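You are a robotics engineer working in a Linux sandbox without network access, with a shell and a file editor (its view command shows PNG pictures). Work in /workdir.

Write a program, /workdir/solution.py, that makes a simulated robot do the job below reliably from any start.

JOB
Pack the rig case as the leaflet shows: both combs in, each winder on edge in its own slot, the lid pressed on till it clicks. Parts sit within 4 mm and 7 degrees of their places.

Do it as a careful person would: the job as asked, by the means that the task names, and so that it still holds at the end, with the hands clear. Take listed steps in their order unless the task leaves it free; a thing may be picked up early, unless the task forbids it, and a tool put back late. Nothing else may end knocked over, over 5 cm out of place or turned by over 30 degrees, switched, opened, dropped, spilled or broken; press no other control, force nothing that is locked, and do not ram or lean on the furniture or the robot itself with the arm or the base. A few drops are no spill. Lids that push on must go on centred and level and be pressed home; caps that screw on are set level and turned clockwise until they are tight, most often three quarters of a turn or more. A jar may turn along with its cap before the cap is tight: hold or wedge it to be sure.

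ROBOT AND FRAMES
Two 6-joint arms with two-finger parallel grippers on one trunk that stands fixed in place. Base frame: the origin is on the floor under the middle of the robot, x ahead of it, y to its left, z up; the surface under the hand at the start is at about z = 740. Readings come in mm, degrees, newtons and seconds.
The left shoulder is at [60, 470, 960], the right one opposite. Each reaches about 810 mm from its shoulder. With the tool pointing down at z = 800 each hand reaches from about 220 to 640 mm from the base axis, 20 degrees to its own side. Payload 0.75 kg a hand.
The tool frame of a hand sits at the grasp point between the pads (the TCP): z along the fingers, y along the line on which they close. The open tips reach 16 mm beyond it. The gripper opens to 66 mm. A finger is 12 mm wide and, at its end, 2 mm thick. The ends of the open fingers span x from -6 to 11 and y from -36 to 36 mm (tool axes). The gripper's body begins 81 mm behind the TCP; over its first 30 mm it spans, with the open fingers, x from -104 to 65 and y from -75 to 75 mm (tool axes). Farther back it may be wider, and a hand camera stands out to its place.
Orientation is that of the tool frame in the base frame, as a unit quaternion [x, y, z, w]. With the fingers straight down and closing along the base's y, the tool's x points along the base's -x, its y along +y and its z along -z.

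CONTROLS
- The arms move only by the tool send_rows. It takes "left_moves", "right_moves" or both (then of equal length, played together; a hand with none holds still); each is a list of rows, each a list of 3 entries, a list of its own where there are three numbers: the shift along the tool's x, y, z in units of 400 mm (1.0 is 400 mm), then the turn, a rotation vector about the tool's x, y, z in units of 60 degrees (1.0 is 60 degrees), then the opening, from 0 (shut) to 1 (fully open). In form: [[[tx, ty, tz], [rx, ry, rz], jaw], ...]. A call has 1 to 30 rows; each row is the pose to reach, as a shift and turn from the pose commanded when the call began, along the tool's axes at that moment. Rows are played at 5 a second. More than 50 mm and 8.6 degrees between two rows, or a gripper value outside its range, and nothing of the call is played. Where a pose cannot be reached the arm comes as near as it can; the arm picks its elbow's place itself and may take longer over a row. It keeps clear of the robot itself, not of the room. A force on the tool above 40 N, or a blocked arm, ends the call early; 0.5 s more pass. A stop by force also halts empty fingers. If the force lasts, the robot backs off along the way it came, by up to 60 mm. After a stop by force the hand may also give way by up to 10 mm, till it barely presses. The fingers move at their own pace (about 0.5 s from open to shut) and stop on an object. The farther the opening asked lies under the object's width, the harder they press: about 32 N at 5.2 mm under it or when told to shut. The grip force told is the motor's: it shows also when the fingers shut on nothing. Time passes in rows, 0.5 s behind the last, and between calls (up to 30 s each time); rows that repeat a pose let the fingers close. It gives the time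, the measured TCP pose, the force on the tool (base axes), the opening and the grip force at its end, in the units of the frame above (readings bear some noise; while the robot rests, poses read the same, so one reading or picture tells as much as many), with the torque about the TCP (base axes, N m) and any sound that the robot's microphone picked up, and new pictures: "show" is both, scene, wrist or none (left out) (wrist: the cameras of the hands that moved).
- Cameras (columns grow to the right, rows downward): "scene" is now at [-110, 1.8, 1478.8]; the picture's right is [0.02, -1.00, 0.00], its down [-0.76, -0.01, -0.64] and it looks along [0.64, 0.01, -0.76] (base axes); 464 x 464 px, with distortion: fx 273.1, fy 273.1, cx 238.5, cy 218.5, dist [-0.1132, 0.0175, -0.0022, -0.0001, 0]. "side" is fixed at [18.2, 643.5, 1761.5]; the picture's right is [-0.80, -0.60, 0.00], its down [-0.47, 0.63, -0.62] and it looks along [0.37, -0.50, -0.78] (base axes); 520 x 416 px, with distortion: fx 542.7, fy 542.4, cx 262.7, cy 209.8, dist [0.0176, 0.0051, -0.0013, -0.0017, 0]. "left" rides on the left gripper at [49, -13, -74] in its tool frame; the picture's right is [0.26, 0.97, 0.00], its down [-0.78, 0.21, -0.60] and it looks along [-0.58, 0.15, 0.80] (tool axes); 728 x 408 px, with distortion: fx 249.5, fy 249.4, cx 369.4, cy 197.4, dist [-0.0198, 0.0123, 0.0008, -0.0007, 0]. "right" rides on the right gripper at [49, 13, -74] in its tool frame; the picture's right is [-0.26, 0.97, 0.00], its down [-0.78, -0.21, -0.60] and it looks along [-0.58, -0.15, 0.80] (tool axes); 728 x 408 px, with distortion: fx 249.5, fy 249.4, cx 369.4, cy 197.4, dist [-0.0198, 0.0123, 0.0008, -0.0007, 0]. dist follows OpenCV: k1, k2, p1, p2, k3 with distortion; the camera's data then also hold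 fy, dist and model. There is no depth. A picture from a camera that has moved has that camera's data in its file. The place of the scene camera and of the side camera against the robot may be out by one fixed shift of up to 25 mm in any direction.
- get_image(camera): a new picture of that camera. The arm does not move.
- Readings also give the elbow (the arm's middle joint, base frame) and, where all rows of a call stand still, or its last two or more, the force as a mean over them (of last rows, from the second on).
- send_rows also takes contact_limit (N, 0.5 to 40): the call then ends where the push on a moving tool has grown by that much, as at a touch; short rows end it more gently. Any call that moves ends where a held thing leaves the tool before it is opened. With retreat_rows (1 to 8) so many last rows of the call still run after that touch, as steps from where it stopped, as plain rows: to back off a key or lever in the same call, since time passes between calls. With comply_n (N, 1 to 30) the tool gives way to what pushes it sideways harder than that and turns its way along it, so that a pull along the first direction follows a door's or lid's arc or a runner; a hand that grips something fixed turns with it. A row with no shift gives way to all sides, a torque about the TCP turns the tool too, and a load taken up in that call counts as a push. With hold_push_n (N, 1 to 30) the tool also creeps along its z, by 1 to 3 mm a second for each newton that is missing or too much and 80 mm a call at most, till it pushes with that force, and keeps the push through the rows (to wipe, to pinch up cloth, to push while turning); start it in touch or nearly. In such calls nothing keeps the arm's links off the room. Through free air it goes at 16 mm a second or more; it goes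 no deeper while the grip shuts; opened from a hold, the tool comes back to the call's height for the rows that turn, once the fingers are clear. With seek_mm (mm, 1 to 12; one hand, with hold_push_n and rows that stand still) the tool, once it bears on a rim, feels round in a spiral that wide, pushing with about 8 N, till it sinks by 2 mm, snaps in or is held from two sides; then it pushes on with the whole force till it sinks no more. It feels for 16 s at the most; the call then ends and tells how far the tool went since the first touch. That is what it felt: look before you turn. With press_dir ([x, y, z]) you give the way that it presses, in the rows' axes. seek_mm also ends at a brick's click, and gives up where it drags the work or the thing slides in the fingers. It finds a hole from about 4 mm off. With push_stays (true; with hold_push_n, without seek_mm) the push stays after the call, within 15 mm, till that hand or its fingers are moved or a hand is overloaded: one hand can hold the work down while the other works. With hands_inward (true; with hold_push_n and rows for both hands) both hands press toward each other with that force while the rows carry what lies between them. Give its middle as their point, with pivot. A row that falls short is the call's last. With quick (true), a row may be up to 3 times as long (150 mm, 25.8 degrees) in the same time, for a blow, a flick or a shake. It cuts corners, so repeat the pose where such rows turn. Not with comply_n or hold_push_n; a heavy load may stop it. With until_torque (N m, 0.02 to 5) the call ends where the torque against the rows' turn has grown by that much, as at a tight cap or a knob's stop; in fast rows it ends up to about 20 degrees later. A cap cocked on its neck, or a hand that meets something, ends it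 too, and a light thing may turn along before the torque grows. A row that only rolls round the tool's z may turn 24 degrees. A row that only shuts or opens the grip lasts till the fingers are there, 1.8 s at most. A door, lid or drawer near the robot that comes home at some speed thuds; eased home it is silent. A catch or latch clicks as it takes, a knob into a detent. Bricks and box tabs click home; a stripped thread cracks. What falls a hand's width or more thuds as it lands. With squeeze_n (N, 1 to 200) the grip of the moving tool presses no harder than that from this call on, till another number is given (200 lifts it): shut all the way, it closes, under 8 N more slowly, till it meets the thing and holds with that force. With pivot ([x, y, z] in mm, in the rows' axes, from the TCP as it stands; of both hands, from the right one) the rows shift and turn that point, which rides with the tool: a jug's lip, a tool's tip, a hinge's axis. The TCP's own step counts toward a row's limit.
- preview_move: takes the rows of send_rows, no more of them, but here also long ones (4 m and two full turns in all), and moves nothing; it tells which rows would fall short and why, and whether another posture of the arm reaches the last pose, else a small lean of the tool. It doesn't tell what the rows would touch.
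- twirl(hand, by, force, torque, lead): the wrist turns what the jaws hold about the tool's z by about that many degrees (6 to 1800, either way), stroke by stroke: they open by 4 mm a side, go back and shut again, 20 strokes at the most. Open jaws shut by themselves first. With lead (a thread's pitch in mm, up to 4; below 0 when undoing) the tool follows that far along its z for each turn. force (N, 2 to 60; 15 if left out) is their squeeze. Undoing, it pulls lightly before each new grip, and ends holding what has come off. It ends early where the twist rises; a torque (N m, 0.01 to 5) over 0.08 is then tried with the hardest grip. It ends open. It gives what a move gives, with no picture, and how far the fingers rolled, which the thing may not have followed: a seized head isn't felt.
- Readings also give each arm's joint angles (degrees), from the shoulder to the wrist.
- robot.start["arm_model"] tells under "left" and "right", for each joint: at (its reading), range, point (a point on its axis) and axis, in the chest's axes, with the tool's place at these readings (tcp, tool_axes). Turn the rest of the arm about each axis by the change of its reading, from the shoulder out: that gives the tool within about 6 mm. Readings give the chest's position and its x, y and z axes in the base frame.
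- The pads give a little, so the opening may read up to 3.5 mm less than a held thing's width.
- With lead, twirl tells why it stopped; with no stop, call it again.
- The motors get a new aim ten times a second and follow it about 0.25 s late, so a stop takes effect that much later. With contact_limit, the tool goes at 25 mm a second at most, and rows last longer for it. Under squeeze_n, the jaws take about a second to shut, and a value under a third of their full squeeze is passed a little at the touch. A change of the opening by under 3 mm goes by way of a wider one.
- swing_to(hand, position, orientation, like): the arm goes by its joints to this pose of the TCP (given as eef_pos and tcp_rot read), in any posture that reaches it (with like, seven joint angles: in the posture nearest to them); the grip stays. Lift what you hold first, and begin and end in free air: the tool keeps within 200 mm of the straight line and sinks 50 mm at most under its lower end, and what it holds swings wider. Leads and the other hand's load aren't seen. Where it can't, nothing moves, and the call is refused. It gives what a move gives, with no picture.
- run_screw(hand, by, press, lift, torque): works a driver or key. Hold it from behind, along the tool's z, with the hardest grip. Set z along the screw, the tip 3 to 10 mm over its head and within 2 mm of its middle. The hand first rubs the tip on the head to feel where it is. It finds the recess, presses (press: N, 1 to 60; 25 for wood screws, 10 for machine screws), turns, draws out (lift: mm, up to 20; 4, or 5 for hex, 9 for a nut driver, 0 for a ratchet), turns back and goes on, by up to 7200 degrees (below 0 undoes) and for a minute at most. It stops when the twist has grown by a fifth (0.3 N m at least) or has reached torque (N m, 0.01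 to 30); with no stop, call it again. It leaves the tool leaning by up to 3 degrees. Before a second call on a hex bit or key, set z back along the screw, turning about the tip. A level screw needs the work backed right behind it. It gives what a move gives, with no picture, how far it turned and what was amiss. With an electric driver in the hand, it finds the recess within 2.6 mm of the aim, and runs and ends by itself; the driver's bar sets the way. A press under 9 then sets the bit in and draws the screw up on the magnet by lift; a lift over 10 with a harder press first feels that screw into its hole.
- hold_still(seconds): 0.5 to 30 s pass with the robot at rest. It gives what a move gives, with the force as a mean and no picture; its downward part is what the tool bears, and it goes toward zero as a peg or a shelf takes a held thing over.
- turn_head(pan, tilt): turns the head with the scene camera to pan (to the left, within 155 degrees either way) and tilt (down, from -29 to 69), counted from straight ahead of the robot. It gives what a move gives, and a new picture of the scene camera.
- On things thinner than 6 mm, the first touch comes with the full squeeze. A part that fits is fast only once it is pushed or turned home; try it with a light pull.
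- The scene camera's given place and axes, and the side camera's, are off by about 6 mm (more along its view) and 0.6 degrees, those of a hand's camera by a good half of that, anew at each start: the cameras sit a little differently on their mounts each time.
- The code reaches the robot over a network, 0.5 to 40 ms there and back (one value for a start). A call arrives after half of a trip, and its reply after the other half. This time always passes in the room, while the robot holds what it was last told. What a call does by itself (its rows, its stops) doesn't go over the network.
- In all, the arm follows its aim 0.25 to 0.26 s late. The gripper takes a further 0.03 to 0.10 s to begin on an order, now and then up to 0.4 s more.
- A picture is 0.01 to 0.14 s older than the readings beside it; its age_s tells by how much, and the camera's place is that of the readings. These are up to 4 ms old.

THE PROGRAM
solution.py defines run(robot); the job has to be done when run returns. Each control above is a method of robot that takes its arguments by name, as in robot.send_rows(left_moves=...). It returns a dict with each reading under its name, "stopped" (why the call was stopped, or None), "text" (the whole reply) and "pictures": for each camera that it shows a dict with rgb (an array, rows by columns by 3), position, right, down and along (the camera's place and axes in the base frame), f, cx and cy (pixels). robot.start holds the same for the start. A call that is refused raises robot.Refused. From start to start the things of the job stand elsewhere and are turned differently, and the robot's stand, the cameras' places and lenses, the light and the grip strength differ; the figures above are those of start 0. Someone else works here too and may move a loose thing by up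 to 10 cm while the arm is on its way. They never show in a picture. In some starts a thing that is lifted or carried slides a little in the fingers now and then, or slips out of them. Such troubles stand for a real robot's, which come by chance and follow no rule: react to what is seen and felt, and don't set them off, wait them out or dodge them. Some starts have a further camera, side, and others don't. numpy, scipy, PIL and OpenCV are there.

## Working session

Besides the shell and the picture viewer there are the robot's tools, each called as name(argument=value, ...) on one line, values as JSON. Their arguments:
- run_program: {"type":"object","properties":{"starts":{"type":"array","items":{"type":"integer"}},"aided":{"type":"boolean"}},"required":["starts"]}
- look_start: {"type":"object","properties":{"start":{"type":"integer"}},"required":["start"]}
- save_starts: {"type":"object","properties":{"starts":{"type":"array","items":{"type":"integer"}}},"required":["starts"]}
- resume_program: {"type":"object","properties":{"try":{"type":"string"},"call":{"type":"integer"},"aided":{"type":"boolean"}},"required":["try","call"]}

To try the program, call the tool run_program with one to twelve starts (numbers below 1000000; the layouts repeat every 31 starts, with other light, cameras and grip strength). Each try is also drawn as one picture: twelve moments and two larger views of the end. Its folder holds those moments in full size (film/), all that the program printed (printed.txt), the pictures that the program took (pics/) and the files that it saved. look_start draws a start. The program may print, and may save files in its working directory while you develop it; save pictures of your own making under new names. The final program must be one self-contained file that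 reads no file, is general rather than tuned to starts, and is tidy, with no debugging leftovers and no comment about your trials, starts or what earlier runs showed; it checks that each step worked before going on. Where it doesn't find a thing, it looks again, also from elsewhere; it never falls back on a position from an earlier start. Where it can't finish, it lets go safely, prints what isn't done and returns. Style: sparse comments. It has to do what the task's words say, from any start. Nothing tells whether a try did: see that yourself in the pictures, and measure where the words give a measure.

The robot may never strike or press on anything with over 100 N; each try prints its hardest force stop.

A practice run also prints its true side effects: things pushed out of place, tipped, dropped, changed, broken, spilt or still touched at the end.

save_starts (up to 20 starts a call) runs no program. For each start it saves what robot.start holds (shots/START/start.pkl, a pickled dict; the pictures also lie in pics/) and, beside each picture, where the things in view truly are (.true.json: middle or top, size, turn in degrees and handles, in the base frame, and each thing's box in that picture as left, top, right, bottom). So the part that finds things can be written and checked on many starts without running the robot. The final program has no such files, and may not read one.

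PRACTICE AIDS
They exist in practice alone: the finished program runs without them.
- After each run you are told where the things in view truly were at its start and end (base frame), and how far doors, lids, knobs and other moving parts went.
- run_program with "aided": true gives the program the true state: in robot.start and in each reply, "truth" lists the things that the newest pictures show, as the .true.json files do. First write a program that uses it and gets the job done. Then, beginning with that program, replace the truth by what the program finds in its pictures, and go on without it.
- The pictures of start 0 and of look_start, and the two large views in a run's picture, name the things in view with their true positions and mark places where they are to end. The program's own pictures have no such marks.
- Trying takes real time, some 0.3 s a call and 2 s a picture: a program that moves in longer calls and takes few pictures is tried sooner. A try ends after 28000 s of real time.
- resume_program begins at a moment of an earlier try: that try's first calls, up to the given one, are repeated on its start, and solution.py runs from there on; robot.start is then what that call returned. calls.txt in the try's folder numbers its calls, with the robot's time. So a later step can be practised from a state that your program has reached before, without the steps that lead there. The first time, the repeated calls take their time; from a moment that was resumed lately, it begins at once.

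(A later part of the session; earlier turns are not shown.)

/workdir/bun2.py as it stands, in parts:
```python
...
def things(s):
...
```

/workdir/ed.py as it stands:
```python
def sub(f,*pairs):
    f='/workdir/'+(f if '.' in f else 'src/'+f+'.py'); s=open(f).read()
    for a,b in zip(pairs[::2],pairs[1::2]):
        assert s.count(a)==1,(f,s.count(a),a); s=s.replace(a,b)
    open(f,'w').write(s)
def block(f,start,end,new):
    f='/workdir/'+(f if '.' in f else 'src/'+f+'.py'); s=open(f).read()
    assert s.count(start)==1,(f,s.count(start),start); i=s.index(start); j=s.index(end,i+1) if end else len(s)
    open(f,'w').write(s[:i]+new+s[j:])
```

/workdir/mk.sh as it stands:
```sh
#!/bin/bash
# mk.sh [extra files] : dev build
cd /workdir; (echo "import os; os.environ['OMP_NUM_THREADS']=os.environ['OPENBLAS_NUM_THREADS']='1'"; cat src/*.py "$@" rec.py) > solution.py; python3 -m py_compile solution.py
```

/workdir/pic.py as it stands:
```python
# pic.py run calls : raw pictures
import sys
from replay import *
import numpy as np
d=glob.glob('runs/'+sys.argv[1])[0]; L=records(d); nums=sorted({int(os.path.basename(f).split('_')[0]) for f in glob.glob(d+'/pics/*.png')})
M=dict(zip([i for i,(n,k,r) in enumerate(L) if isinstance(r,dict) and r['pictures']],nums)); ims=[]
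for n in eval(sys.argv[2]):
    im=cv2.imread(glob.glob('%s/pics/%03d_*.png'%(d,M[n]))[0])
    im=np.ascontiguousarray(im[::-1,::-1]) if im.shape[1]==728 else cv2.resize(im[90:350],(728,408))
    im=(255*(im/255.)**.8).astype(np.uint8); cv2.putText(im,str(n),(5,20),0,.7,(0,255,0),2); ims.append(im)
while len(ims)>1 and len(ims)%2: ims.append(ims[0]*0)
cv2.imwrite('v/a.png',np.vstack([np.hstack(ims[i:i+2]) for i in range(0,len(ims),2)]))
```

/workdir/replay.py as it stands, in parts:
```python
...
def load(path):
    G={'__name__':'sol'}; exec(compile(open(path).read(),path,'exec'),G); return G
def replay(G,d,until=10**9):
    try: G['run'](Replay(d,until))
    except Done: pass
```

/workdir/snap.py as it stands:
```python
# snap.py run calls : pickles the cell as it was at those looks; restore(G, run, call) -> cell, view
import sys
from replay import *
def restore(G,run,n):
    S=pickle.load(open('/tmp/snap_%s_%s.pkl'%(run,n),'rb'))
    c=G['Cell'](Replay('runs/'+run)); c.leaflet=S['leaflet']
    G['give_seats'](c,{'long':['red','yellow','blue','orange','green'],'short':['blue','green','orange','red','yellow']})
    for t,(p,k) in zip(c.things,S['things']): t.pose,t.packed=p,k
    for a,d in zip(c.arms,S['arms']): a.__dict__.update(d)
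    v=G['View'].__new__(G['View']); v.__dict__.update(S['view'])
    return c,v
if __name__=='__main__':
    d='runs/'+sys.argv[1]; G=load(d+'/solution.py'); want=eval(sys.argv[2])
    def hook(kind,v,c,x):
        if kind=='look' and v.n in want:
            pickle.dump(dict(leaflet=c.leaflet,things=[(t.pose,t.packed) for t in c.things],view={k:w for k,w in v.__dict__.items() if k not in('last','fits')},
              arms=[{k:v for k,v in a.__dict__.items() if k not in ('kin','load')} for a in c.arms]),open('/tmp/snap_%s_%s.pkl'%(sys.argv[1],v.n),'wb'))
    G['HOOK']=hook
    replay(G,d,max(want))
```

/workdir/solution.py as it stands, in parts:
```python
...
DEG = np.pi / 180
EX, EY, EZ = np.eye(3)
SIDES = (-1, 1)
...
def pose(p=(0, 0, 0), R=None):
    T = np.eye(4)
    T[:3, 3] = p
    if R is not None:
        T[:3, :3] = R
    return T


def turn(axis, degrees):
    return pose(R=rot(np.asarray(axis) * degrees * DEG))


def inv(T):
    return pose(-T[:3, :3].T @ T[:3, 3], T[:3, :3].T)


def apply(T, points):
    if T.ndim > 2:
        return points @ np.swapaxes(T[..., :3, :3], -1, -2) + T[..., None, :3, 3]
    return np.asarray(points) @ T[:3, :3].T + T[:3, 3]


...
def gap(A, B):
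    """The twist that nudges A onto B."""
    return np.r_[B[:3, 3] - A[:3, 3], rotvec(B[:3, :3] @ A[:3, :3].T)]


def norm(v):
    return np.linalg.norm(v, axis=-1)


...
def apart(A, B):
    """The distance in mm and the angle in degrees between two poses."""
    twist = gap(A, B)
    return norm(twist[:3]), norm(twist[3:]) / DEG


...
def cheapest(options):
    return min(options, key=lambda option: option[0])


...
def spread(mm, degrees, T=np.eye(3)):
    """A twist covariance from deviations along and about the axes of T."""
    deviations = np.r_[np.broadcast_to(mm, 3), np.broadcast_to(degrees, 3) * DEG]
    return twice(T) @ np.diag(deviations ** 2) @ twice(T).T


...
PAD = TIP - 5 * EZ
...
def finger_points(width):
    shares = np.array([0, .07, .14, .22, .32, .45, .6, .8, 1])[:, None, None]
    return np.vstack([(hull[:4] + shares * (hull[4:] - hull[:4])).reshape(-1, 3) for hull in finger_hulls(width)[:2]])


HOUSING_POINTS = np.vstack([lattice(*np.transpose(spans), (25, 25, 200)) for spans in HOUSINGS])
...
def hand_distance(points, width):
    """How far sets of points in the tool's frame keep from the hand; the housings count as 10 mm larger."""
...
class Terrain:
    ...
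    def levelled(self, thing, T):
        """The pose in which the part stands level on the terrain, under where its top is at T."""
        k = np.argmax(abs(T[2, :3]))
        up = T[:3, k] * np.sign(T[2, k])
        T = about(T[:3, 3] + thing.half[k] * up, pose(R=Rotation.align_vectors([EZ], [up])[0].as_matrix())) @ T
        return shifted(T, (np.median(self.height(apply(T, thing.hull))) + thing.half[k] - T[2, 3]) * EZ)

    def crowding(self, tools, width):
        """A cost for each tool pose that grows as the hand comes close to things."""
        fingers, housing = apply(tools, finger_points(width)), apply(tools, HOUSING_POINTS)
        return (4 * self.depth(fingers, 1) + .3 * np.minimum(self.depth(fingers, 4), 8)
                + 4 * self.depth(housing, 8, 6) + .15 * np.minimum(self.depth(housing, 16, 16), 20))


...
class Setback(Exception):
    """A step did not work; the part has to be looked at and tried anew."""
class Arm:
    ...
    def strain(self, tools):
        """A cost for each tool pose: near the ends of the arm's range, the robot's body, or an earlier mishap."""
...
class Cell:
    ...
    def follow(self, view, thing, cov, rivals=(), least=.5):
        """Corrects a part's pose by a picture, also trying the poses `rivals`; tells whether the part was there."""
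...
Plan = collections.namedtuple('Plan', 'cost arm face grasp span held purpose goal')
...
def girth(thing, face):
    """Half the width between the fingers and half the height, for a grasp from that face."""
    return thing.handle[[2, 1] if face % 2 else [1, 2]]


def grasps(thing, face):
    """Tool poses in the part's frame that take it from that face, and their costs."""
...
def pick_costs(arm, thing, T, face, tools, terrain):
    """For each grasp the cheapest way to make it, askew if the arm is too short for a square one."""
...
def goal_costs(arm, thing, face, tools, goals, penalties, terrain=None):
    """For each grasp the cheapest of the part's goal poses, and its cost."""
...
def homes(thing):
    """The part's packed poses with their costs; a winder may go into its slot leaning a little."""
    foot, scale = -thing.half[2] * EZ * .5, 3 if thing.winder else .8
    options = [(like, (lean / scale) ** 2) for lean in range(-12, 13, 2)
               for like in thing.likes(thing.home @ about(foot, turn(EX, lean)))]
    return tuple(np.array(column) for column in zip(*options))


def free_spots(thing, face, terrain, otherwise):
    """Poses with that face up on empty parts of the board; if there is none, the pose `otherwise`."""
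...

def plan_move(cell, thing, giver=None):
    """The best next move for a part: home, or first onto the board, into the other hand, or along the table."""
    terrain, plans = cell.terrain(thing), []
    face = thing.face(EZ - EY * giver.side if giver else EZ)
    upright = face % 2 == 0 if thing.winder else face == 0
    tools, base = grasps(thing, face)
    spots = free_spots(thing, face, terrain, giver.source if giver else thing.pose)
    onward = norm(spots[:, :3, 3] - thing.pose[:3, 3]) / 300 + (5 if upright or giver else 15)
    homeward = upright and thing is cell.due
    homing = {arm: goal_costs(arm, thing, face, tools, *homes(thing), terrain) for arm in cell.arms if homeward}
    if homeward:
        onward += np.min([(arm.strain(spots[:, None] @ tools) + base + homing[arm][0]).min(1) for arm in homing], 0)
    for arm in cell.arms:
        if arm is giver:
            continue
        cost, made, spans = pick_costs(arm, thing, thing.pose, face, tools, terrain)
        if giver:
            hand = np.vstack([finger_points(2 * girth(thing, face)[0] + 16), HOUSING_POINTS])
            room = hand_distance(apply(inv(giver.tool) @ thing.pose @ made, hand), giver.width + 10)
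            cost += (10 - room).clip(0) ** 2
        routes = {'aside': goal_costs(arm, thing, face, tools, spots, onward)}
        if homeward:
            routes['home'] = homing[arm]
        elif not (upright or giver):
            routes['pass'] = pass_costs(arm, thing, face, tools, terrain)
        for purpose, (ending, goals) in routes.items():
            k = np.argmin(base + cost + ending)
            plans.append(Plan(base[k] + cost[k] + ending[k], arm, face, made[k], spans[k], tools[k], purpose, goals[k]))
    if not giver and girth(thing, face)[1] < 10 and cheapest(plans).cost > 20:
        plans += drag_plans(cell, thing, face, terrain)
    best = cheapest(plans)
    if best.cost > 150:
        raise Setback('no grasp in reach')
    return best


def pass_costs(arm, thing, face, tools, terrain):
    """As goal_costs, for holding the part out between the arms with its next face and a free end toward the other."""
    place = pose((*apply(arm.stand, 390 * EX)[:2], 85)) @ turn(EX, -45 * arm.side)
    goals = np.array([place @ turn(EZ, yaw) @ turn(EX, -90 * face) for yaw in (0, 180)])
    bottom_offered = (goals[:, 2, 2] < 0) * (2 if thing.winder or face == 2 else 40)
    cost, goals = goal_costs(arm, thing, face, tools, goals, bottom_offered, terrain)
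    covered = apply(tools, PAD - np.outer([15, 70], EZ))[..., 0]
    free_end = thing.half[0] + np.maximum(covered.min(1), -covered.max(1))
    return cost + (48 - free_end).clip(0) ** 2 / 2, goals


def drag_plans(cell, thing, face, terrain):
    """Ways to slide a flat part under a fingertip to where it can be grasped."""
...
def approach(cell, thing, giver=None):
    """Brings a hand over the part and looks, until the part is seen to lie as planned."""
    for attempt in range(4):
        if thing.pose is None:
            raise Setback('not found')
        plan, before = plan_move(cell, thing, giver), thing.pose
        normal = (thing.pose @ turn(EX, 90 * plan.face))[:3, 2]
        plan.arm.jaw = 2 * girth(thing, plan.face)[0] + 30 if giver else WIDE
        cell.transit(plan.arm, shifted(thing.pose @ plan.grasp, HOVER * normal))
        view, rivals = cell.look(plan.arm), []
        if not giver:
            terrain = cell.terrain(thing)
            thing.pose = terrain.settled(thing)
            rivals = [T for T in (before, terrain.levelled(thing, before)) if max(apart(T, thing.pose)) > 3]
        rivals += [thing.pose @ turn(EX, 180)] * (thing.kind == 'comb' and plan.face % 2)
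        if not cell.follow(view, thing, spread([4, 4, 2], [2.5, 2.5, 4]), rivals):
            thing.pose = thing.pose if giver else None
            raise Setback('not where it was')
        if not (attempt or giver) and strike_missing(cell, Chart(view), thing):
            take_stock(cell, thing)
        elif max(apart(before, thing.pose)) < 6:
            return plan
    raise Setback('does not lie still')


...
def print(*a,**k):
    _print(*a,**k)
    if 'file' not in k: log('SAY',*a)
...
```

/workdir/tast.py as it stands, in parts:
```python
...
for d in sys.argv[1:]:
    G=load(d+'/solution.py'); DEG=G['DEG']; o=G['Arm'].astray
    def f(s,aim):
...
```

```bash
cd /workdir; for r in runs/*; do n=${r##*start}; if [ $((n % 31)) -eq 2 ]; then echo "== $r"; grep -h "short blue" $r/printed.txt | head -5; [ -f $r/log.txt ] && grep "PLAN short blue" $r/log.txt | cut -c1-190 | head -6; fi; done
```

```text
== runs/014_start2
short blue winder: 1.0900063885489422 is not a number from 0 to 1
short blue winder: did not slide as meant
short blue winder: not where it was
short blue winder: 1.0900063885489422 is not a number from 0 to 1
short blue winder: not where it was
[458 704s] PLAN short blue winder at [163.8 351.6 -2.6] left pass cost 60.11 face 1 pad [-12. 0. 3.8] pitch 48.0 skew [-0. -0. -48.] goal [-107.1 139.3 85. ] lean 45.0
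[476 750s] PLAN short blue winder at [163.7 351. -1.3] left drag cost 62.0 face 1 pad [0.2 0.3 11.4] pitch -40.97 skew [0. 0. 0.] goal [173.7 351. -7.5] lean 90.0
[505 818s] PLAN short blue winder at [166.4 352. -6.1] left drag cost 60.94 face 1 pad [1.1 3.8 10.7] pitch 53.4 skew [0. 0. 0.] goal [176.4 352. -7.5] lean 90.0
[513 839s] PLAN short blue winder at [164.3 351.6 -6.3] left pass cost 50.64 face 1 pad [0. 0. 3.8] pitch -40.0 skew [-0. -0. -40.] goal [-107.1 139.3 85. ] lean 45.0
[532 886s] PLAN short blue winder at [165.2 351.8 -5. ] left drag cost 60.8 face 1 pad [1. 3.9 10.7] pitch 54.0 skew [0. 0. 0.] goal [175.2 351.8 -7.5] lean 90.0
[541 911s] PLAN short blue winder at [163.9 352. -6.1] left pass cost 52.98 face 1 pad [0. 0. 3.6] pitch 32.0 skew [0. 0. -48.] goal [-107.1 139.3 85. ] lean 45.0
== runs/015_start33
[432 637s] PLAN short blue winder at [163.6 351.2 -1.1] left pass cost 66.42 face 1 pad [0. 0. 3.8] pitch 40.0 skew [-4.7 2.1 -48. ] goal [-101.6 172.8 85. ] lean 45.0
[448 671s] PLAN short blue winder at [-100.9 172.3 83.6] right home cost 3.66 face 0 pad [24. -0. 8.] pitch -8.0 skew [0. 0. 0.] goal [-51.8 -68.1 21.8] lean 0.08
== runs/019_start64
short blue winder: the fingers missed it
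short blue winder: the arm fell short
short blue winder: not where it was
[414 603s] PLAN short blue winder at [163.5 351.2 -0.6] left aside cost 67.04 face 3 pad [-12. 0. 3.8] pitch 48.0 skew [-0. -0. -48.] goal [-130. 90. 4.5] lean 90.0
[439 659s] PLAN short blue winder at [163.9 351.1 -0.9] left aside cost 70.65 face 3 pad [-12. 0. 3.8] pitch 48.0 skew [-0. -0. -48.] goal [-130. 90. 4.5] lean 90.0
[453 693s] PLAN short blue winder at [163.9 351.1 -0.9] left pass cost 73.0 face 3 pad [0. 0. 3.8] pitch 40.0 skew [-4.7 2.1 -48. ] goal [-107.3 159.3 85. ] lean 45.0
[472 740s] PLAN short blue winder at [179. 364.4 -4.1] left pass cost 5.92 face 1 pad [-24. 0. 3.6] pitch 32.0 skew [0. -0. -8.] goal [-107.3 159.3 85. ] lean 45.0
[487 765s] PLAN short blue winder at [-105.9 159.6 82. ] right home cost 0.69 face 0 pad [12. -0. 8.] pitch 8.0 skew [0. 0. 0.] goal [-51.9 -69.1 22. ] lean 0.1
== runs/020_start3102
short blue winder: does not sit right
[428 652s] PLAN short blue winder at [164.3 352.3 -2.3] left drag cost 65.04 face 3 pad [2.3 0.8 11.3] pitch 39.41 skew [0. 0. 0.] goal [184.3 352.3 -7.5] lean 90.0
[438 678s] PLAN short blue winder at [160. 355.6 -2. ] left drag cost 60.57 face 3 pad [0.6 4.2 10.6] pitch -61.04 skew [0. 0. 0.] goal [180. 355.6 -7.5] lean 90.0
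[446 698s] PLAN short blue winder at [153.6 359.5 -0.1] left drag cost 55.16 face 3 pad [-3.6 1.4 11.2] pitch 43.7 skew [0. 0. 0.] goal [173.6 319.5 -7.5] lean 90.0
[454 718s] PLAN short blue winder at [143.6 359.8 1. ] left drag cost 25.04 face 3 pad [-0.7 4.8 10.3] pitch -59.81 skew [0. 0. 0.] goal [178.6 359.8 -7.5] lean 90.0
[462 739s] PLAN short blue winder at [141.1 361. 0.6] left drag cost 23.96 face 3 pad [-0.7 4.9 10.3] pitch -60.26 skew [0. 0. 0.] goal [176.1 361. -7.5] lean 90.0
[469 753s] PLAN short blue winder at [142.3 361.4 3.1] left aside cost 10.18 face 2 pad [-12. -0. 8.] pitch -0.0 skew [10. -0. 0.] goal [-145. 210. 15.] lean 0.0
== runs/021_start3102
== runs/022_start3102
[451 1411s] PLAN short blue winder at [164. 351.2 -1.2] left aside cost 67.26 face 3 pad [-12. 0. 3.8] pitch 48.0 skew [-0. -0. -48.] goal [-130. 90. 4.5] lean 90.0
[478 1459s] PLAN short blue winder at [-125.7 88.2 5.5] right pass cost 0.26 face 3 pad [-24. 0. 2.4] pitch 8.0 skew [0. 0. 0.] goal [-119.7 144.1 85. ] lean 45.0
[491 1483s] PLAN short blue winder at [-120.6 143.7 83.3] left aside cost 7.95 face 0 pad [24. -0. 8.] pitch -0.0 skew [0. 0. 0.] goal [-130. 150. 15.] lean 0.0
[515 1518s] PLAN short blue winder at [-129.3 148.8 15.1] right home cost 0.25 face 0 pad [0. 0. 8.] pitch 8.0 skew [0. 0. 0.] goal [-52.3 -70.4 22. ] lean 0.11
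== runs/023_start3102
[531 1562s] PLAN short blue winder at [163.9 351.2 -1.1] left drag cost 65.4 face 3 pad [21.8 0.8 11.3] pitch 39.86 skew [0. 0. 0.] goal [183.9 351.2 -7.5] lean 90.0
[540 1587s] PLAN short blue winder at [186.1 349.8 -7. ] left drag cost 49.68 face 3 pad [-0.9 -1.5 11.1] pitch 27.33 skew [0. 0. 0.] goal [161.1 349.8 -7.5] lean 90.0
[547 1602s] PLAN short blue winder at [162.6 353.2 -6.5] left drag cost 47.55 face 3 pad [1. -1.9 11.3] pitch -29.85 skew [0. 0. 0.] goal [174.6 353.2 -7.5] lean 90.0
[555 1621s] PLAN short blue winder at [177. 349.5 -6.3] left drag cost 47.81 face 3 pad [-1.3 -1.7 11.3] pitch -30.67 skew [0. 0. 0.] goal [171. 349.5 -7.5] lean 90.0
[561 1634s] PLAN short blue winder at [172.5 349.3 -6.3] left pass cost 49.31 face 3 pad [24. -0. 3.6] pitch 32.0 skew [-4.8 -1.7 40. ] goal [-119.7 144.1 85. ] lean 45.0
[574 1658s] PLAN short blue winder at [-118. 145. 84.2] right home cost 0.25 face 0 pad [0. 0. 8.] pitch 8.0 skew [0. 0. 0.] goal [-52.8 -70.4 21.9] lean 0.07
== runs/024_start6202
short blue winder: the fingers missed it
[399 586s] PLAN short blue winder at [164.7 352.9 -2.4] left pass cost 65.51 face 3 pad [-12. 0. 3.8] pitch 40.0 skew [-4.7 2.1 -48. ] goal [-133.6 152. 85. ] lean 45.0
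[428 645s] PLAN short blue winder at [193. 353.1 -5.6] left pass cost 8.21 face 3 pad [-12. 0. 3.8] pitch 40.0 skew [0. -0. -8.] goal [-133.6 152. 85. ] lean 45.0
[442 670s] PLAN short blue winder at [-132.5 152.6 84.1] right home cost 4.12 face 2 pad [24. -0. 8.] pitch -8.0 skew [0. 0. 0.] goal [-52.1 -69.5 21.9] lean 0.11
== runs/026_start9302
short blue winder: the fingers missed it
[420 651s] PLAN short blue winder at [163.4 351. -1.1] left pass cost 54.21 face 3 pad [-12. 0. 3.8] pitch 48.0 skew [-0. -0. -48.] goal [-110.4 129. 85. ] lean 45.0
[447 709s] PLAN short blue winder at [197.1 363.5 -5.6] left pass cost 13.85 face 1 pad [-24. 0. 3.6] pitch 32.0 skew [-0. 0. -16.] goal [-110.4 129. 85. ] lean 45.0
[462 736s] PLAN short blue winder at [-108.1 128.9 84.9] right home cost 0.69 face 0 pad [12. -0. 8.] pitch 8.0 skew [0. 0. 0.] goal [-53. -68.8 21.9] lean 0.08
== runs/031_start15502
== runs/035_start31002
short blue winder: the fingers missed it
== runs/037_start12433
short blue winder: not seen between the fingers
short blue winder: did not slide as meant
short blue winder: does not sit right
short blue winder: does not sit right
short blue winder: does not sit right
[407 598s] PLAN short blue winder at [163.5 351.1 -1.2] left pass cost 54.48 face 3 pad [-12. 0. 3.8] pitch 48.0 skew [-0. -0. -48.] goal [-111.2 135.3 85. ] lean 45.0
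[411 613s] PLAN short blue winder at [163.5 350.9 -4.7] left pass cost 50.7 face 3 pad [0. 0. 3.6] pitch 32.0 skew [-4.8 1.7 -40. ] goal [-111.2 135.3 85. ] lean 45.0
[427 642s] PLAN short blue winder at [163.7 350.4 -2.7] left pass cost 51.6 face 3 pad [0. 0. 3.8] pitch -40.0 skew [-0. -0. -40.] goal [-111.2 135.3 85. ] lean 45.0
[430 652s] PLAN short blue winder at [168.5 353.3 -6.7] left drag cost 60.35 face 3 pad [0.3 -0.9 11.4] pitch -34.38 skew [0. 0. 0.] goal [174.5 353.3 -7.5] lean 90.0
[436 666s] PLAN short blue winder at [165.8 350.8 -1.8] left drag cost 66.77 face 3 pad [11.7 4.3 10.4] pitch 51.92 skew [0. 0. 0.] goal [185.8 350.8 -7.5] lean 90.0
[444 686s] PLAN short blue winder at [163.2 354.9 -0.3] left drag cost 78.55 face 3 pad [3.1 4.4 10.3] pitch 54.13 skew [0. 0. 0.] goal [175.2 314.9 -7.5] lean 90.0
```

```bash
cd /workdir && cat tab.txt | head -50; ls shots | wc -l; grep -h "PLAN.*drag" runs/03[1-7]*/log.txt | grep -v "short blue" | cut -c1-200 | head -40
```

```text
== 0 ['scene', 'right', 'left', 'side'] [306.4, 738.5, 1070.4] [336.1, -109.4, 1044.5] [1.1, 49.9] [0.0, 0.0, 960.1] {'scene': ((464, 464), 273.1), 'right': ((408, 728), 249.5), 'left': ((408, 728), 249.5), 'side': ((416, 520), 542.7)}
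    case kit board [532.0, -5.0, 750.0] [780.0, 320.0, 20.0] -90.0 0 
    case lid [539.0, -291.0, 777.0] [239.0, 153.0, 50.0] -169.0 0 
    long blue winder [409.0, 284.0, 767.0] [130.0, 10.0, 30.0] -81.0 0 
    long green winder [478.0, 307.0, 767.0] [130.0, 10.0, 30.0] -90.0 0 
    long orange winder [347.0, 313.0, 745.0] [130.0, 10.0, 30.0] 99.0 90 
    long red winder [524.0, 307.0, 767.0] [130.0, 10.0, 30.0] -90.0 0 
    long yellow winder [570.0, 307.0, 767.0] [130.0, 10.0, 30.0] -90.0 0 
    rig case [557.0, -5.0, 764.0] [239.0, 153.0, 24.0] -90.0 0 
    short blue winder [678.0, 351.0, 767.0] [83.0, 10.0, 30.0] 39.0 0 
    short green winder [662.0, 265.0, 767.0] [83.0, 10.0, 30.0] -107.0 0 
    short orange winder [512.0, 185.0, 767.0] [83.0, 10.0, 30.0] -90.0 0 
    short red winder [357.0, 2.0, 755.0] [83.0, 10.0, 30.0] 92.0 0 
    short yellow winder [558.0, 185.0, 767.0] [83.0, 10.0, 30.0] -90.0 0 
    slotted comb [388.0, 126.0, 760.0] [30.0, 139.0, 17.0] -19.0 0 
    slotted comb [414.0, -71.0, 760.0] [30.0, 139.0, 17.0] 0.0 0 
== 1 ['scene', 'right', 'left', 'side'] [328.3, 716.0, 1041.2] [365.9, -202.7, 1018.5] [-10.6, 47.8] [-0.0, 0.0, 959.9] {'scene': ((464, 464), 248.4), 'right': ((408, 728), 249.5), 'left': ((408, 728), 249.5), 'side': ((416, 520), 537.9)}
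    case kit board [482.0, -55.0, 750.0] [780.0, 320.0, 20.0] -90.0 0 
    case lid [564.0, -345.0, 777.0] [239.0, 153.0, 50.0] -79.0 0 
    long blue winder [382.0, 257.0, 767.0] [130.0, 10.0, 30.0] -90.0 0 
    long green winder [428.0, 257.0, 767.0] [130.0, 10.0, 30.0] -90.0 0 
    long orange winder [566.0, 257.0, 767.0] [130.0, 10.0, 30.0] -90.0 0 
    long red winder [474.0, 257.0, 767.0] [130.0, 10.0, 30.0] -90.0 0 
    long yellow winder [520.0, 257.0, 767.0] [130.0, 10.0, 30.0] -90.0 0 
114
[26 46s] PLAN comb at [-143.1 106.1 8.1] right drag cost 9.49 face 0 pad [-3.7 2.2 14.3] pitch -9.77 skew [0. 0. 0.] goal [-155.1 106.1 8.5] lean 0.0
[206 339s] PLAN long yellow winder at [-200.2 87.9 -7.2] left drag cost 14.82 face 3 pad [1.6 -0.1 9.4] pitch 0.84 skew [0. 0. 0.] goal [-213. 87.9 -7.5] lean 90.0
[348 549s] PLAN short red winder at [-203. 70.5 -6.2] right drag cost 9.55 face 3 pad [7. -0.6 10.2] pitch 10.07 skew [0. 0. 0.] goal [-213. 70.5 -7.5] lean 90.0
[121 202s] PLAN long orange winder at [159.5 243.6 -7.2] left drag cost 14.68 face 3 pad [-18.6 2.7 10.9] pitch -20.15 skew [0. 0. 0.] goal [171.5 343.6 -7.5] lean 90.0
[171 268s] PLAN long yellow winder at [-199.8 87.9 -6.8] left drag cost 15.06 face 3 pad [-0.3 -0. 9.4] pitch 0.13 skew [0. 0. 0.] goal [-213. 87.9 -7.5] lean 90.0
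[182 281s] PLAN long yellow winder at [-199.9 87.9 -6.4] left drag cost 14.27 face 3 pad [4.5 -0.1 9.4] pitch 0.46 skew [0. 0. 0.] goal [-213. 87.9 -7.5] lean 90.0
[29 66s] PLAN comb at [-143. 106.1 8.4] left drag cost 9.43 face 0 pad [0.1 0.2 13.5] pitch 0.74 skew [0. 0. 0.] goal [-155. 106.1 8.5] lean 0.0
[35 86s] PLAN comb at [-143.2 106.4 7.6] left drag cost 9.19 face 0 pad [1.4 -0.1 13.5] pitch -0.33 skew [0. 0. 0.] goal [-155.2 106.4 8.5] lean 0.0
[41 103s] PLAN comb at [-143.3 106.3 7.8] left drag cost 9.23 face 0 pad [1.2 -0.1 13.5] pitch -0.25 skew [0. 0. 0.] goal [-155.3 106.3 8.5] lean 0.0
[47 120s] PLAN comb at [-143.3 106.2 8. ] left drag cost 9.26 face 0 pad [1. -0.1 13.5] pitch -0.27 skew [0. 0. 0.] goal [-155.3 106.2 8.5] lean 0.0
[53 136s] PLAN comb at [-143.6 105.9 7.9] left drag cost 9.33 face 0 pad [0.6 -0.1 13.5] pitch -0.28 skew [0. 0. 0.] goal [-155.6 105.9 8.5] lean 0.0
[33 72s] PLAN comb at [-196.7 45.2 2. ] right drag cost 11.32 face 0 pad [8.1 8.3 10.7] pitch 37.78 skew [0. 0. 0.] goal [-213. 5.2 -3.5] lean 0.0
```

```bash
cd /workdir && grep -A16 "^== 2 " tab.txt | cut -c1-120; python3 pic.py 037_start12433 "(411,413,417,436,473,491)"; grep -h "PLAN" runs/03[1-7]*/log.txt | awk '{for(i=1;i<=NF;i++) if($i=="cost" && $(i+1)>20) print FILENAME, $0}' | grep -v "short blue" | cut -c1-200 | head -40; grep -l "PLAN comb at .-143" runs/03*/log.txt
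```

```text
- [131 215s] PLAN long orange winder at [144.1 177.2 3.2] left home cost 21.82 face 0 pad [48. 0. 8.] pitch 32.0 skew [-14.9 -2.1 15.9] goal [26.3 45.6 22. ] lean 2.07
- [463 796s] PLAN long green winder at [52.2 58.8 28.3] right aside cost 52.87 face 0 pad [12. -0. 12.] pitch 32.0 skew [0. -0. -8.] goal [-115. 60. 15.] lean 0.0
- [467 809s] PLAN long green winder at [51.9 46.8 29.2] right aside cost 46.49 face 0 pad [36. 0. 12.] pitch -24.0 skew [-10. 0. -0.] goal [-115. 60. 15.] lean 0.0
- [899 1586s] PLAN long yellow winder at [13.3 312.2 16.7] left home cost 29.25 face 0 pad [48. 0. 8.] pitch 40.0 skew [0. 0. 0.] goal [-27.6 45.5 21.9] lean 12.07
- [1066 1869s] PLAN short green winder at [93.4 189.9 14.8] left aside cost 22.86 face 0 pad [24. 0. 8.] pitch 40.0 skew [-19.9 -2.8 15.8] goal [-130. 150. 15.] lean 0.0
- [132 222s] PLAN long orange winder at [144.6 177. 2.5] left home cost 20.83 face 0 pad [24. 0. 12.] pitch 40.0 skew [-20. -1.4 7.9] goal [26. 44.3 22. ] lean 4.05
- [330 498s] PLAN short yellow winder at [123.1 41.1 16.2] right home cost 25.04 face 0 pad [-12. 0. 8.] pitch 16.0 skew [29.8 4.2 15.6] goal [52. -68.9 22. ] lean 0.09
- [413 624s] PLAN short green winder at [93.2 190. 15.2] left aside cost 22.39 face 0 pad [24. 0. 8.] pitch 40.0 skew [-19.9 -2.8 15.8] goal [-130. 180. 15.] lean 0.0
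- [377 587s] PLAN short green winder at [148.1 97.5 3.3] left aside cost 26.63 face 0 pad [24. 0. 12.] pitch 40.0 skew [-19.9 -2.8 15.8] goal [-115. 90. 15.] lean 0.0
- [392 592s] PLAN short green winder at [123.3 183. 14.9] left aside cost 20.75 face 0 pad [24. 0. 8.] pitch 40.0 skew [-20. -1.4 7.9] goal [-130. 180. 15.] lean 0.0
- [94 154s] PLAN long green winder at [-79.1 312.1 15.1] left home cost 20.28 face 0 pad [48. 0. 8.] pitch 40.0 skew [0. 0. 0.] goal [50.7 45.5 21.8] lean 7.93
runs/033_start18611/log.txt
runs/033_start18612/log.txt
runs/033_start18613/log.txt
runs/033_start18614/log.txt
runs/033_start18615/log.txt
runs/033_start18617/log.txt
runs/034_start18618/log.txt
runs/034_start18619/log.txt
runs/034_start18620/log.txt
runs/034_start18621/log.txt
runs/034_start18624/log.txt
runs/034_start18625/log.txt
runs/034_start18626/log.txt
runs/034_start18627/log.txt
runs/034_start18628/log.txt
runs/036_start12414/log.txt
runs/036_start12431/log.txt
runs/036_start12451/log.txt
runs/036_start31004/log.txt
runs/037_start12404/log.txt
runs/037_start12411/log.txt
runs/037_start12412/log.txt
runs/037_start12415/log.txt
runs/037_start12418/log.txt
runs/037_start12426/log.txt
runs/037_start12445/log.txt
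runs/037_start12446/log.txt
runs/037_start12450/log.txt
```

View /workdir/v/a.png

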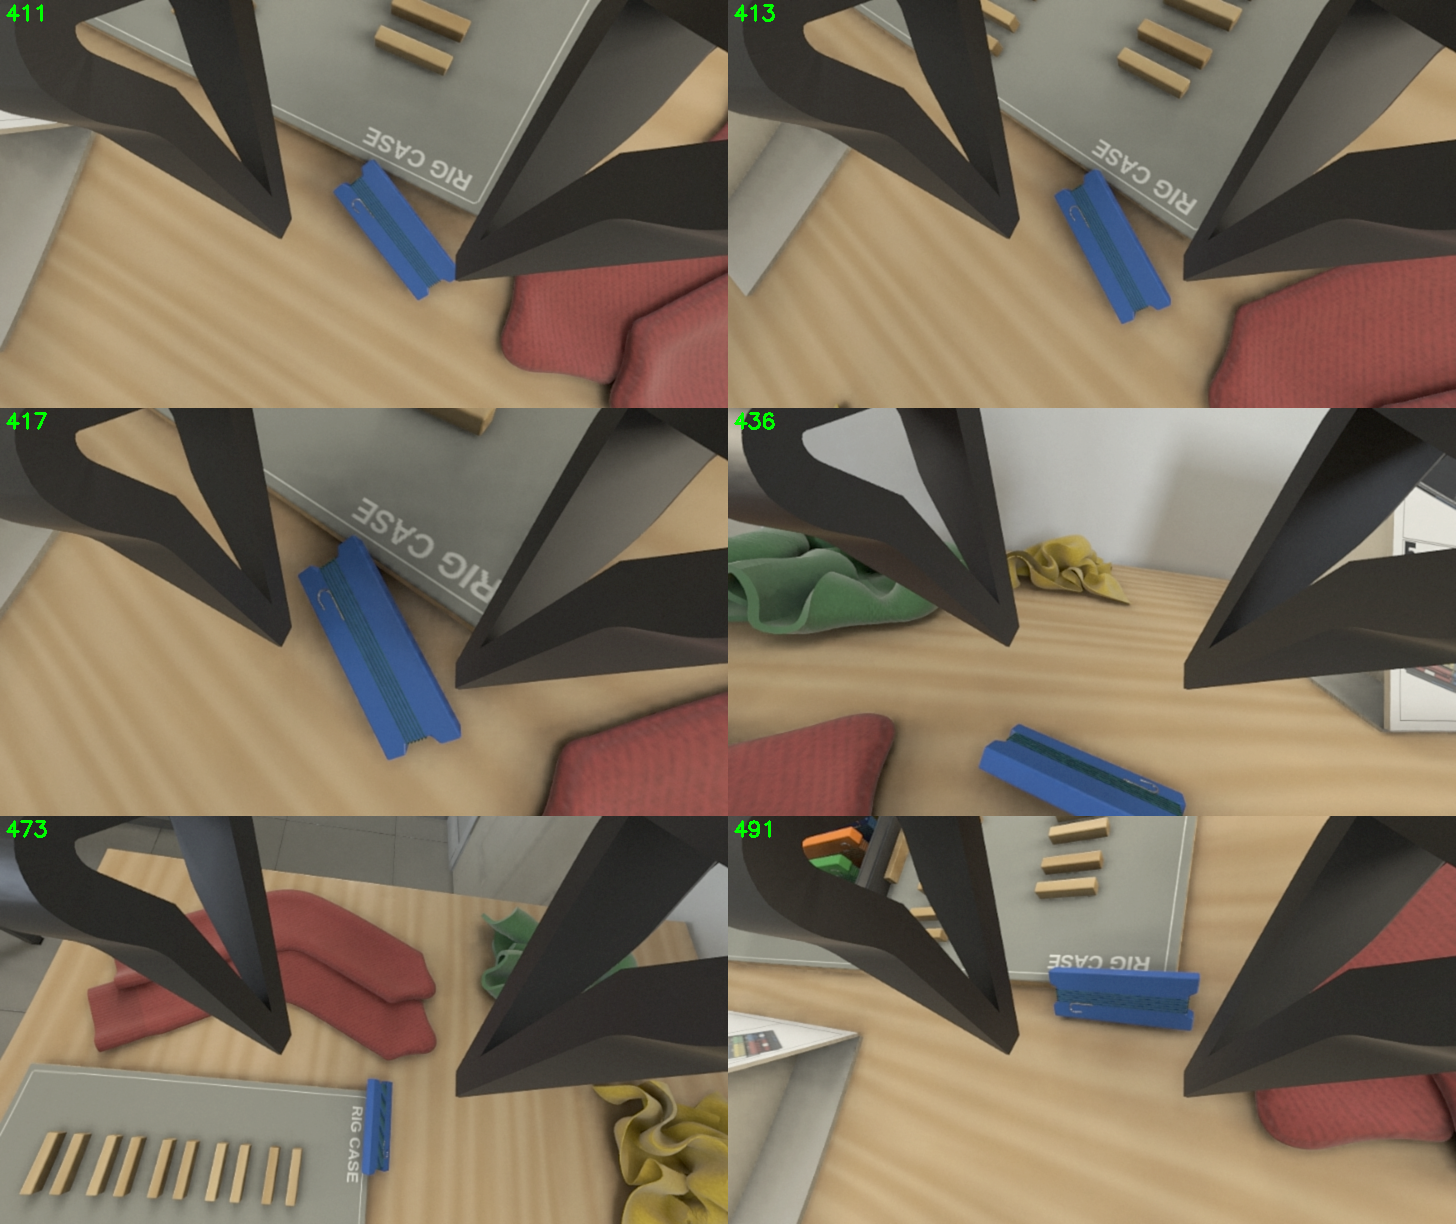

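```bash
cd /workdir && export OMP_NUM_THREADS=1 && cat replay.py && cat > /tmp/tl2.py <<'E'
import sys; sys.path.insert(0,'/workdir')
from replay import *
import numpy as np
d='runs/037_start12433'; G=load(d+'/solution.py')
def hook(kind,v,c,x):
    if kind=='look' and v.n in (407,411,413,417,430,436,473,491,496):
        pickle.dump(dict(leaflet=c.leaflet,things=[(t.pose,t.packed) for t in c.things],view={k:w for k,w in v.__dict__.items() if k not in('last','fits')},
              arms=[{k:v for k,v in a.__dict__.items() if k not in ('kin','load')} for a in c.arms]),open('/tmp/snap_%s_%s.pkl'%('037_start12433',v.n),'wb'))
    if kind=='follow' and 'short blue' in x.name and v.n>400:
        for f in v.fits[1:]:
            print(v.n,f.matched,round(f.share,2),round(f.evidence,1),f.pose[:3,3].round(1),'axis',f.pose[:3,0].round(2),'normal',f.pose[:3,1].round(2),file=sys.stderr)
G['HOOK']=hook
replay(G,d,497)
E
time python3 /tmp/tl2.py 2>&1 | tail -50
```

```text
import os,sys,pickle,glob
os.environ['LOGF']=os.environ.get('LOGF','/tmp/replay.log')
import cv2
class Done(BaseException): pass
def records(d):
    f=open(d+'/rec.pkl','rb'); out=[]
    while True:
        try: out.append(pickle.load(f))
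        except Exception: return out
def with_rgb(d,n,r):
    r=dict(r); r['pictures']={c:{**p,'rgb':cv2.imread('%s/pics/%03d_%s.png'%(d,n,c))[...,::-1]} for c,p in r['pictures'].items()}
    return r
class Replay:
    class Refused(Exception): pass
    def __init__(s,d,until=10**9):
        s.d=d; s.L=records(d)[:until+1]; s.n=0; s.start=with_rgb(d,0,s.L[0][2]); s.nums=sorted({int(os.path.basename(f).split('_')[0]) for f in glob.glob(d+'/pics/*.png')})[1:]
    def __getattr__(s,name):
        def call(**kw):
            s.n+=1
            if s.n>=len(s.L): raise Done()
            nm,k,r=s.L[s.n]
            if nm!=name or set(k)!=set(kw): print('DIVERGED at',s.n,nm,list(k),name,list(kw)); raise Done()
            if isinstance(r,str): raise s.Refused(r)
            return with_rgb(s.d,s.nums.pop(0),r) if r['pictures'] else r
        return call
def load(path):
    G={'__name__':'sol'}; exec(compile(open(path).read(),path,'exec'),G); return G
def replay(G,d,until=10**9):
    try: G['run'](Replay(d,until))
    except Done: pass
411 60 0.61 22.5 [163.6 351.2  -1. ] axis [ 0.43  0.9  -0.07] normal [ 0.17 -0.    0.99]
411 71 0.74 38.8 [163.5 350.9  -4.7] axis [0.43 0.9  0.01] normal [-0.01 -0.    1.  ]
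413 79 0.71 39.3 [163.7 350.4  -2.7] axis [ 0.42  0.91 -0.  ] normal [-0.01  0.01  1.  ]
417 77 0.48 18.1 [163.4 349.7  -2.3] axis [ 0.41  0.91 -0.01] normal [-0.01  0.02  1.  ]
430 50 0.5 12.5 [165.5 350.7  -3.6] axis [0.4  0.92 0.01] normal [ 0.04 -0.03  1.  ]
430 86 0.82 57.7 [168.5 353.3  -6.7] axis [0.38 0.93 0.  ] normal [ 0.07 -0.03  1.  ]
432 0 0.0 0.0 [ 97.5 371.7 103. ] axis [ 0.13  0.98 -0.15] normal [0.43 0.08 0.9 ]
432 117 0.79 73.1 [168.5 352.2  -6.3] axis [ 0.39  0.92 -0.03] normal [ 0.12 -0.02  0.99]
432 95 0.68 44.4 [170.3 352.7  -8.5] axis [ 0.38  0.92 -0.02] normal [ 0.09 -0.02  1.  ]
436 0 0.0 0.0 [106.9 377.1 106.4] axis [ 0.14  0.98 -0.17] normal [0.47 0.08 0.88]
436 51 0.48 11.6 [164.  350.8  -7.2] axis [0.45 0.9  0.01] normal [-0.01 -0.01  1.  ]
436 49 0.54 14.2 [163.4 351.6  -7.1] axis [ 0.46  0.89 -0.02] normal [-0.16  0.11  0.98]
436 55 0.49 13.0 [164.  351.6  -5.5] axis [ 0.46  0.89 -0.01] normal [ 0.11 -0.04  0.99]
436 88 0.97 82.3 [165.8 350.8  -1.8] axis [ 0.48  0.88 -0.04] normal [ 0.44 -0.2   0.87]
439 85 0.97 79.3 [165.1 350.8  -0.9] axis [ 0.45  0.89 -0.03] normal [ 0.46 -0.2   0.87]
439 38 0.41 6.5 [164.5 351.2  -6.4] axis [ 0.48  0.88 -0.01] normal [0.01 0.01 1.  ]
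444 51 0.49 12.0 [163.4 354.8  -6.5] axis [ 0.39  0.92 -0.02] normal [-0.    0.02  1.  ]
444 85 0.81 55.7 [1.629e+02 3.551e+02 1.000e-01] axis [ 0.39  0.92 -0.02] normal [ 0.19 -0.06  0.98]
444 96 0.98 92.1 [ 1.632e+02  3.549e+02 -3.000e-01] axis [ 0.39  0.92 -0.03] normal [ 0.48 -0.18  0.86]
444 53 0.51 14.0 [163.9 354.7   1.2] axis [ 0.38  0.92 -0.03] normal [ 0.66 -0.25  0.71]
446 73 1.0 73.0 [163.  354.9  -0.6] axis [ 0.39  0.92 -0.02] normal [ 0.48 -0.18  0.86]
446 28 0.4 4.5 [160.4 353.2  -7. ] axis [ 0.39  0.92 -0.  ] normal [0. 0. 1.]
451 7 0.09 0.1 [166.2 318.2  -7.4] axis [0.35 0.94 0.  ] normal [-0. -0.  1.]
451 43 0.8 27.3 [ 1.561e+02  3.581e+02 -1.000e-01] axis [ 0.29  0.96 -0.02] normal [ 0.22 -0.05  0.97]
451 50 0.96 46.2 [156.  357.5  -0.5] axis [0.29 0.96 0.  ] normal [ 0.5  -0.15  0.85]
451 33 0.69 15.6 [157.8 357.4   0.6] axis [ 0.32  0.95 -0.04] normal [ 0.7  -0.21  0.68]
453 71 1.0 71.0 [155.7 357.   -0.7] axis [0.29 0.96 0.01] normal [ 0.51 -0.16  0.85]
453 26 0.35 3.1 [153.9 357.5  -7.3] axis [0.29 0.96 0.  ] normal [-0. -0.  1.]
458 0 0.0 0.0 [176.  317.5  -7.5] axis [0.29 0.96 0.  ] normal [-0.  0.  1.]
458 40 0.83 27.8 [1.462e+02 3.604e+02 3.000e-01] axis [0.08 1.   0.01] normal [ 0.24 -0.03  0.97]
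458 44 0.94 38.6 [ 1.457e+02  3.596e+02 -3.000e-01] axis [0.08 1.   0.03] normal [ 0.54 -0.07  0.84]
458 24 0.51 6.3 [148.2 359.3  -0. ] axis [0.16 0.99 0.04] normal [ 0.75 -0.15  0.64]
461 0 0.0 0.0 [100.2 369.6 102.9] axis [ 0.13  0.98 -0.16] normal [0.44 0.09 0.9 ]
461 63 1.0 63.0 [145.3 359.5   0.6] axis [0.05 1.   0.02] normal [ 0.54 -0.04  0.84]
461 59 0.94 51.7 [144.4 360.2  -6.6] axis [ 0.06  1.   -0.  ] normal [-0.    0.01  1.  ]
466 0 0.0 0.0 [109.6 372.7 102.6] axis [ 0.1   0.98 -0.17] normal [0.43 0.12 0.9 ]
466 0 0.0 0.0 [180.7 359.6  -7.6] axis [0.08 1.   0.  ] normal [ 0. -0.  1.]
466 0 0.0 0.0 [145.3 359.5   0.6] axis [0.05 1.   0.02] normal [ 0.25 -0.03  0.97]
466 0 0.0 0.0 [145.3 359.5   0.6] axis [0.05 1.   0.02] normal [ 0.54 -0.04  0.84]
466 0 0.0 0.0 [145.3 359.5   0.6] axis [0.05 1.   0.02] normal [ 0.77 -0.05  0.63]
491 100 0.99 98.0 [141.8 360.9   0.6] axis [-0.01  1.   -0.02] normal [-0.69 -0.02 -0.72]
491 69 0.59 24.4 [139.8 361.1  -5.6] axis [0.   1.   0.01] normal [-0.    0.01 -1.  ]
496 207 0.5 51.3 [186.4 393.8 140.1] axis [ 0.19 -0.93  0.31] normal [-0.97 -0.12  0.21]
496 11 0.11 0.1 [165.4 360.   -6.9] axis [ 0.06  1.   -0.01] normal [-0.   -0.01 -1.  ]
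496 54 0.81 35.1 [1.418e+02 3.610e+02 3.000e-01] axis [-0.    1.   -0.03] normal [-0.45 -0.03 -0.89]
496 99 1.0 99.0 [1.424e+02 3.609e+02 3.000e-01] axis [-0.01  1.   -0.02] normal [-0.68 -0.02 -0.73]
496 45 0.45 9.1 [143.4 360.8   1.8] axis [-0.05  1.   -0.02] normal [-0.87 -0.05 -0.49]
short blue winder: not seen between the fingers
short blue winder: did not slide as meant
real	1m17.130s
user	1m16.186s
sys	0m0.300s
```

```bash
cd /workdir && export OMP_NUM_THREADS=1 && cat ed.py && cat > /tmp/e1.py <<'E'
from ed import *
block('h_plan','def plan_move(','def pass_costs(','''def plan_move(cell, thing, giver=None):
    """The best next move for a part: home, or first onto the board, into the other hand, or along the table."""
    terrain, across = cell.terrain(thing), np.cross(EZ, thing.pose[:3, 0])
    ups = [EZ - EY * giver.side] if giver else [EZ + .45 * side * across for side in SIDES]
    plans = [plan for face in set(map(thing.face, ups)) for plan in grasp_plans(cell, thing, face, terrain, giver)]
    if not giver and girth(thing, thing.face())[1] < 10 and cheapest(plans).cost > 20:
        plans += drag_plans(cell, thing, thing.face(), terrain)
    best = cheapest(plans)
    if best.cost > 150:
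        raise Setback('no grasp in reach')
    return best


def grasp_plans(cell, thing, face, terrain, giver):
    """The best grasp from that face for each free arm and each purpose."""
    upright = face % 2 == 0 if thing.winder else face == 0
    tools, base = grasps(thing, face)
    spots = free_spots(thing, face, terrain, giver.source if giver else thing.pose)
    onward = norm(spots[:, :3, 3] - thing.pose[:3, 3]) / 300 + (5 if upright or giver else 15)
    homeward = upright and thing is cell.due
    homing = {arm: goal_costs(arm, thing, face, tools, *homes(thing), terrain) for arm in cell.arms if homeward}
    if homeward:
        onward += np.min([(arm.strain(spots[:, None] @ tools) + base + homing[arm][0]).min(1) for arm in homing], 0)
    for arm in cell.arms:
        if arm is giver:
            continue
        cost, made, spans = pick_costs(arm, thing, thing.pose, face, tools, terrain)
        if giver:
            hand = np.vstack([finger_points(2 * girth(thing, face)[0] + 16), HOUSING_POINTS])
            room = hand_distance(apply(inv(giver.tool) @ thing.pose @ made, hand), giver.width + 10)
            cost += (10 - room).clip(0) ** 2
        routes = {'aside': goal_costs(arm, thing, face, tools, spots, onward)}
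        if homeward:
            routes['home'] = homing[arm]
        elif not (upright or giver):
            routes['pass'] = pass_costs(arm, thing, face, tools, terrain)
        for purpose, (ending, goals) in routes.items():
            k = np.argmin(base + cost + ending)
            yield Plan(base[k] + cost[k] + ending[k], arm, face, made[k], spans[k], tools[k], purpose, goals[k])


''')
sub('i_pack','''            rivals = [T for T in (before, terrain.levelled(thing, before)) if max(apart(T, thing.pose)) > 3]
''','''            rivals = [T for T in (before, terrain.levelled(thing, before)) if max(apart(T, thing.pose)) > 3]
            rivals += [before @ turn(EX, roll) for roll in (-30, -15, 15, 30)] * (thing.winder and thing.face() % 2)
''')
E
PYTHONPATH=. python3 /tmp/e1.py; ./mk.sh; cat > /tmp/tp2.py <<'E'
import sys; sys.path.insert(0,'/workdir')
from snap import *
import numpy as np
G=load('solution.py'); globals().update({k:v for k,v in G.items() if k not in ('print','load','run','__name__')})
for n in (413,436,473,496):
    c,v=restore(G,'037_start12433',n)
    t=[t for t in c.things if t.name=='short blue winder'][0]; c.due=t
    for a in c.arms: a.mishaps=[]
    if t.pose is None: continue
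    if n in (436,496): t.pose=last
    before=t.pose
    ok=c.follow(v,t,spread([4,4,2],[2.5,2.5,4]),[before@turn(EX,r) for r in (-30,-15,15,30)])
    last=t.pose
    if n==436: last=restore(G,'037_start12433',491)[0].things[11].pose
    print(n,ok,t.pose[:3,3].round(1),t.pose[:3,1].round(2),[ (f.matched,round(f.share,2)) for f in v.fits])
    terrain=c.terrain(t); across=np.cross(EZ,t.pose[:3,0])
    for face in {t.face(EZ+.45*s*across) for s in SIDES}:
        for p in list(grasp_plans(c,t,face,terrain,None))+sorted(drag_plans(c,t,face,terrain) if face%2 else [],key=lambda p:p.cost)[:1]:
            if p.cost<300:
                U=turn(EX,-90*p.face); W=t.pose@p.grasp
                print('  ',p.arm.name,p.purpose,round(p.cost,1),'face',p.face,'pad',apply(U@p.held,PAD).round(1),'pitch',round(np.arcsin((U@p.held)[2,0])/DEG),'skew',(gap(U@p.held,U@p.grasp)[3:]/DEG).round(),'z',W[:3,2].round(2),'strain',p.arm.strain(W).round(1),'crowd',terrain.crowding(W,p.span+10).round(1))
E
python3 /tmp/tp2.py
```

```text
def sub(f,*pairs):
    f='/workdir/'+(f if '.' in f else 'src/'+f+'.py'); s=open(f).read()
    for a,b in zip(pairs[::2],pairs[1::2]):
        assert s.count(a)==1,(f,s.count(a),a); s=s.replace(a,b)
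    open(f,'w').write(s)
def block(f,start,end,new):
    f='/workdir/'+(f if '.' in f else 'src/'+f+'.py'); s=open(f).read()
    assert s.count(start)==1,(f,s.count(start),start); i=s.index(start); j=s.index(end,i+1) if end else len(s)
    open(f,'w').write(s[:i]+new+s[j:])
413 True [163.7 350.4  -2.7] [-0.01  0.01  1.  ] [(np.int64(79), np.float64(0.71)), (np.int64(67), np.float64(0.67)), (np.int64(71), np.float64(0.65)), (np.int64(99), np.float64(0.66)), (np.int64(55), np.float64(0.52))]
   left aside 59.0 face 3 pad [0.  0.  3.8] pitch 40 skew [ -0.  -0. -40.] z [ 0.59  0.27 -0.76] strain 3.5 crowd 4.4
   left pass 51.1 face 3 pad [0.  0.  3.6] pitch 32 skew [ -5.   2. -40.] z [ 0.52  0.15 -0.84] strain 1.4 crowd 0.5
   left drag 75.4 face 3 pad [ 4.1 -1.6 11.1] pitch 26 skew [0. 0. 0.] z [ 0.46 -0.2  -0.87] strain 0.0 crowd 0.0
436 True [165.  350.5  -0.7] [ 0.45 -0.23  0.86] [(np.int64(50), np.float64(0.48)), (np.int64(47), np.float64(0.52)), (np.int64(47), np.float64(0.54)), (np.int64(56), np.float64(0.46)), (np.int64(91), np.float64(1.0))]
   left aside 10.9 face 2 pad [12.  0.  8.] pitch 16 skew [15.  0. -0.] z [ 0.48 -0.55 -0.68] strain 0.1 crowd 0.0
   left drag 83.2 face 3 pad [-2.7  4.4 10.2] pitch 52 skew [0. 0. 0.] z [ 0.46 -0.2  -0.87] strain 0.0 crowd 0.0
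496 True [142.4 360.9   0.4] [-0.68 -0.02 -0.73] [(np.int64(99), np.float64(1.0)), (np.int64(88), np.float64(0.83)), (np.int64(90), np.float64(0.89)), (np.int64(57), np.float64(0.57)), (np.int64(55), np.float64(0.43))]
   left aside 27.9 face 0 pad [-12.   0.  12.] pitch 0 skew [10. -0.  0.] z [ 0.6  -0.01 -0.8 ] strain 0.0 crowd 15.1
   left drag 22.5 face 1 pad [3.  6.4 9.5] pitch -66 skew [0. 0. 0.] z [ 0.46 -0.2  -0.87] strain 0.0 crowd 0.0
```

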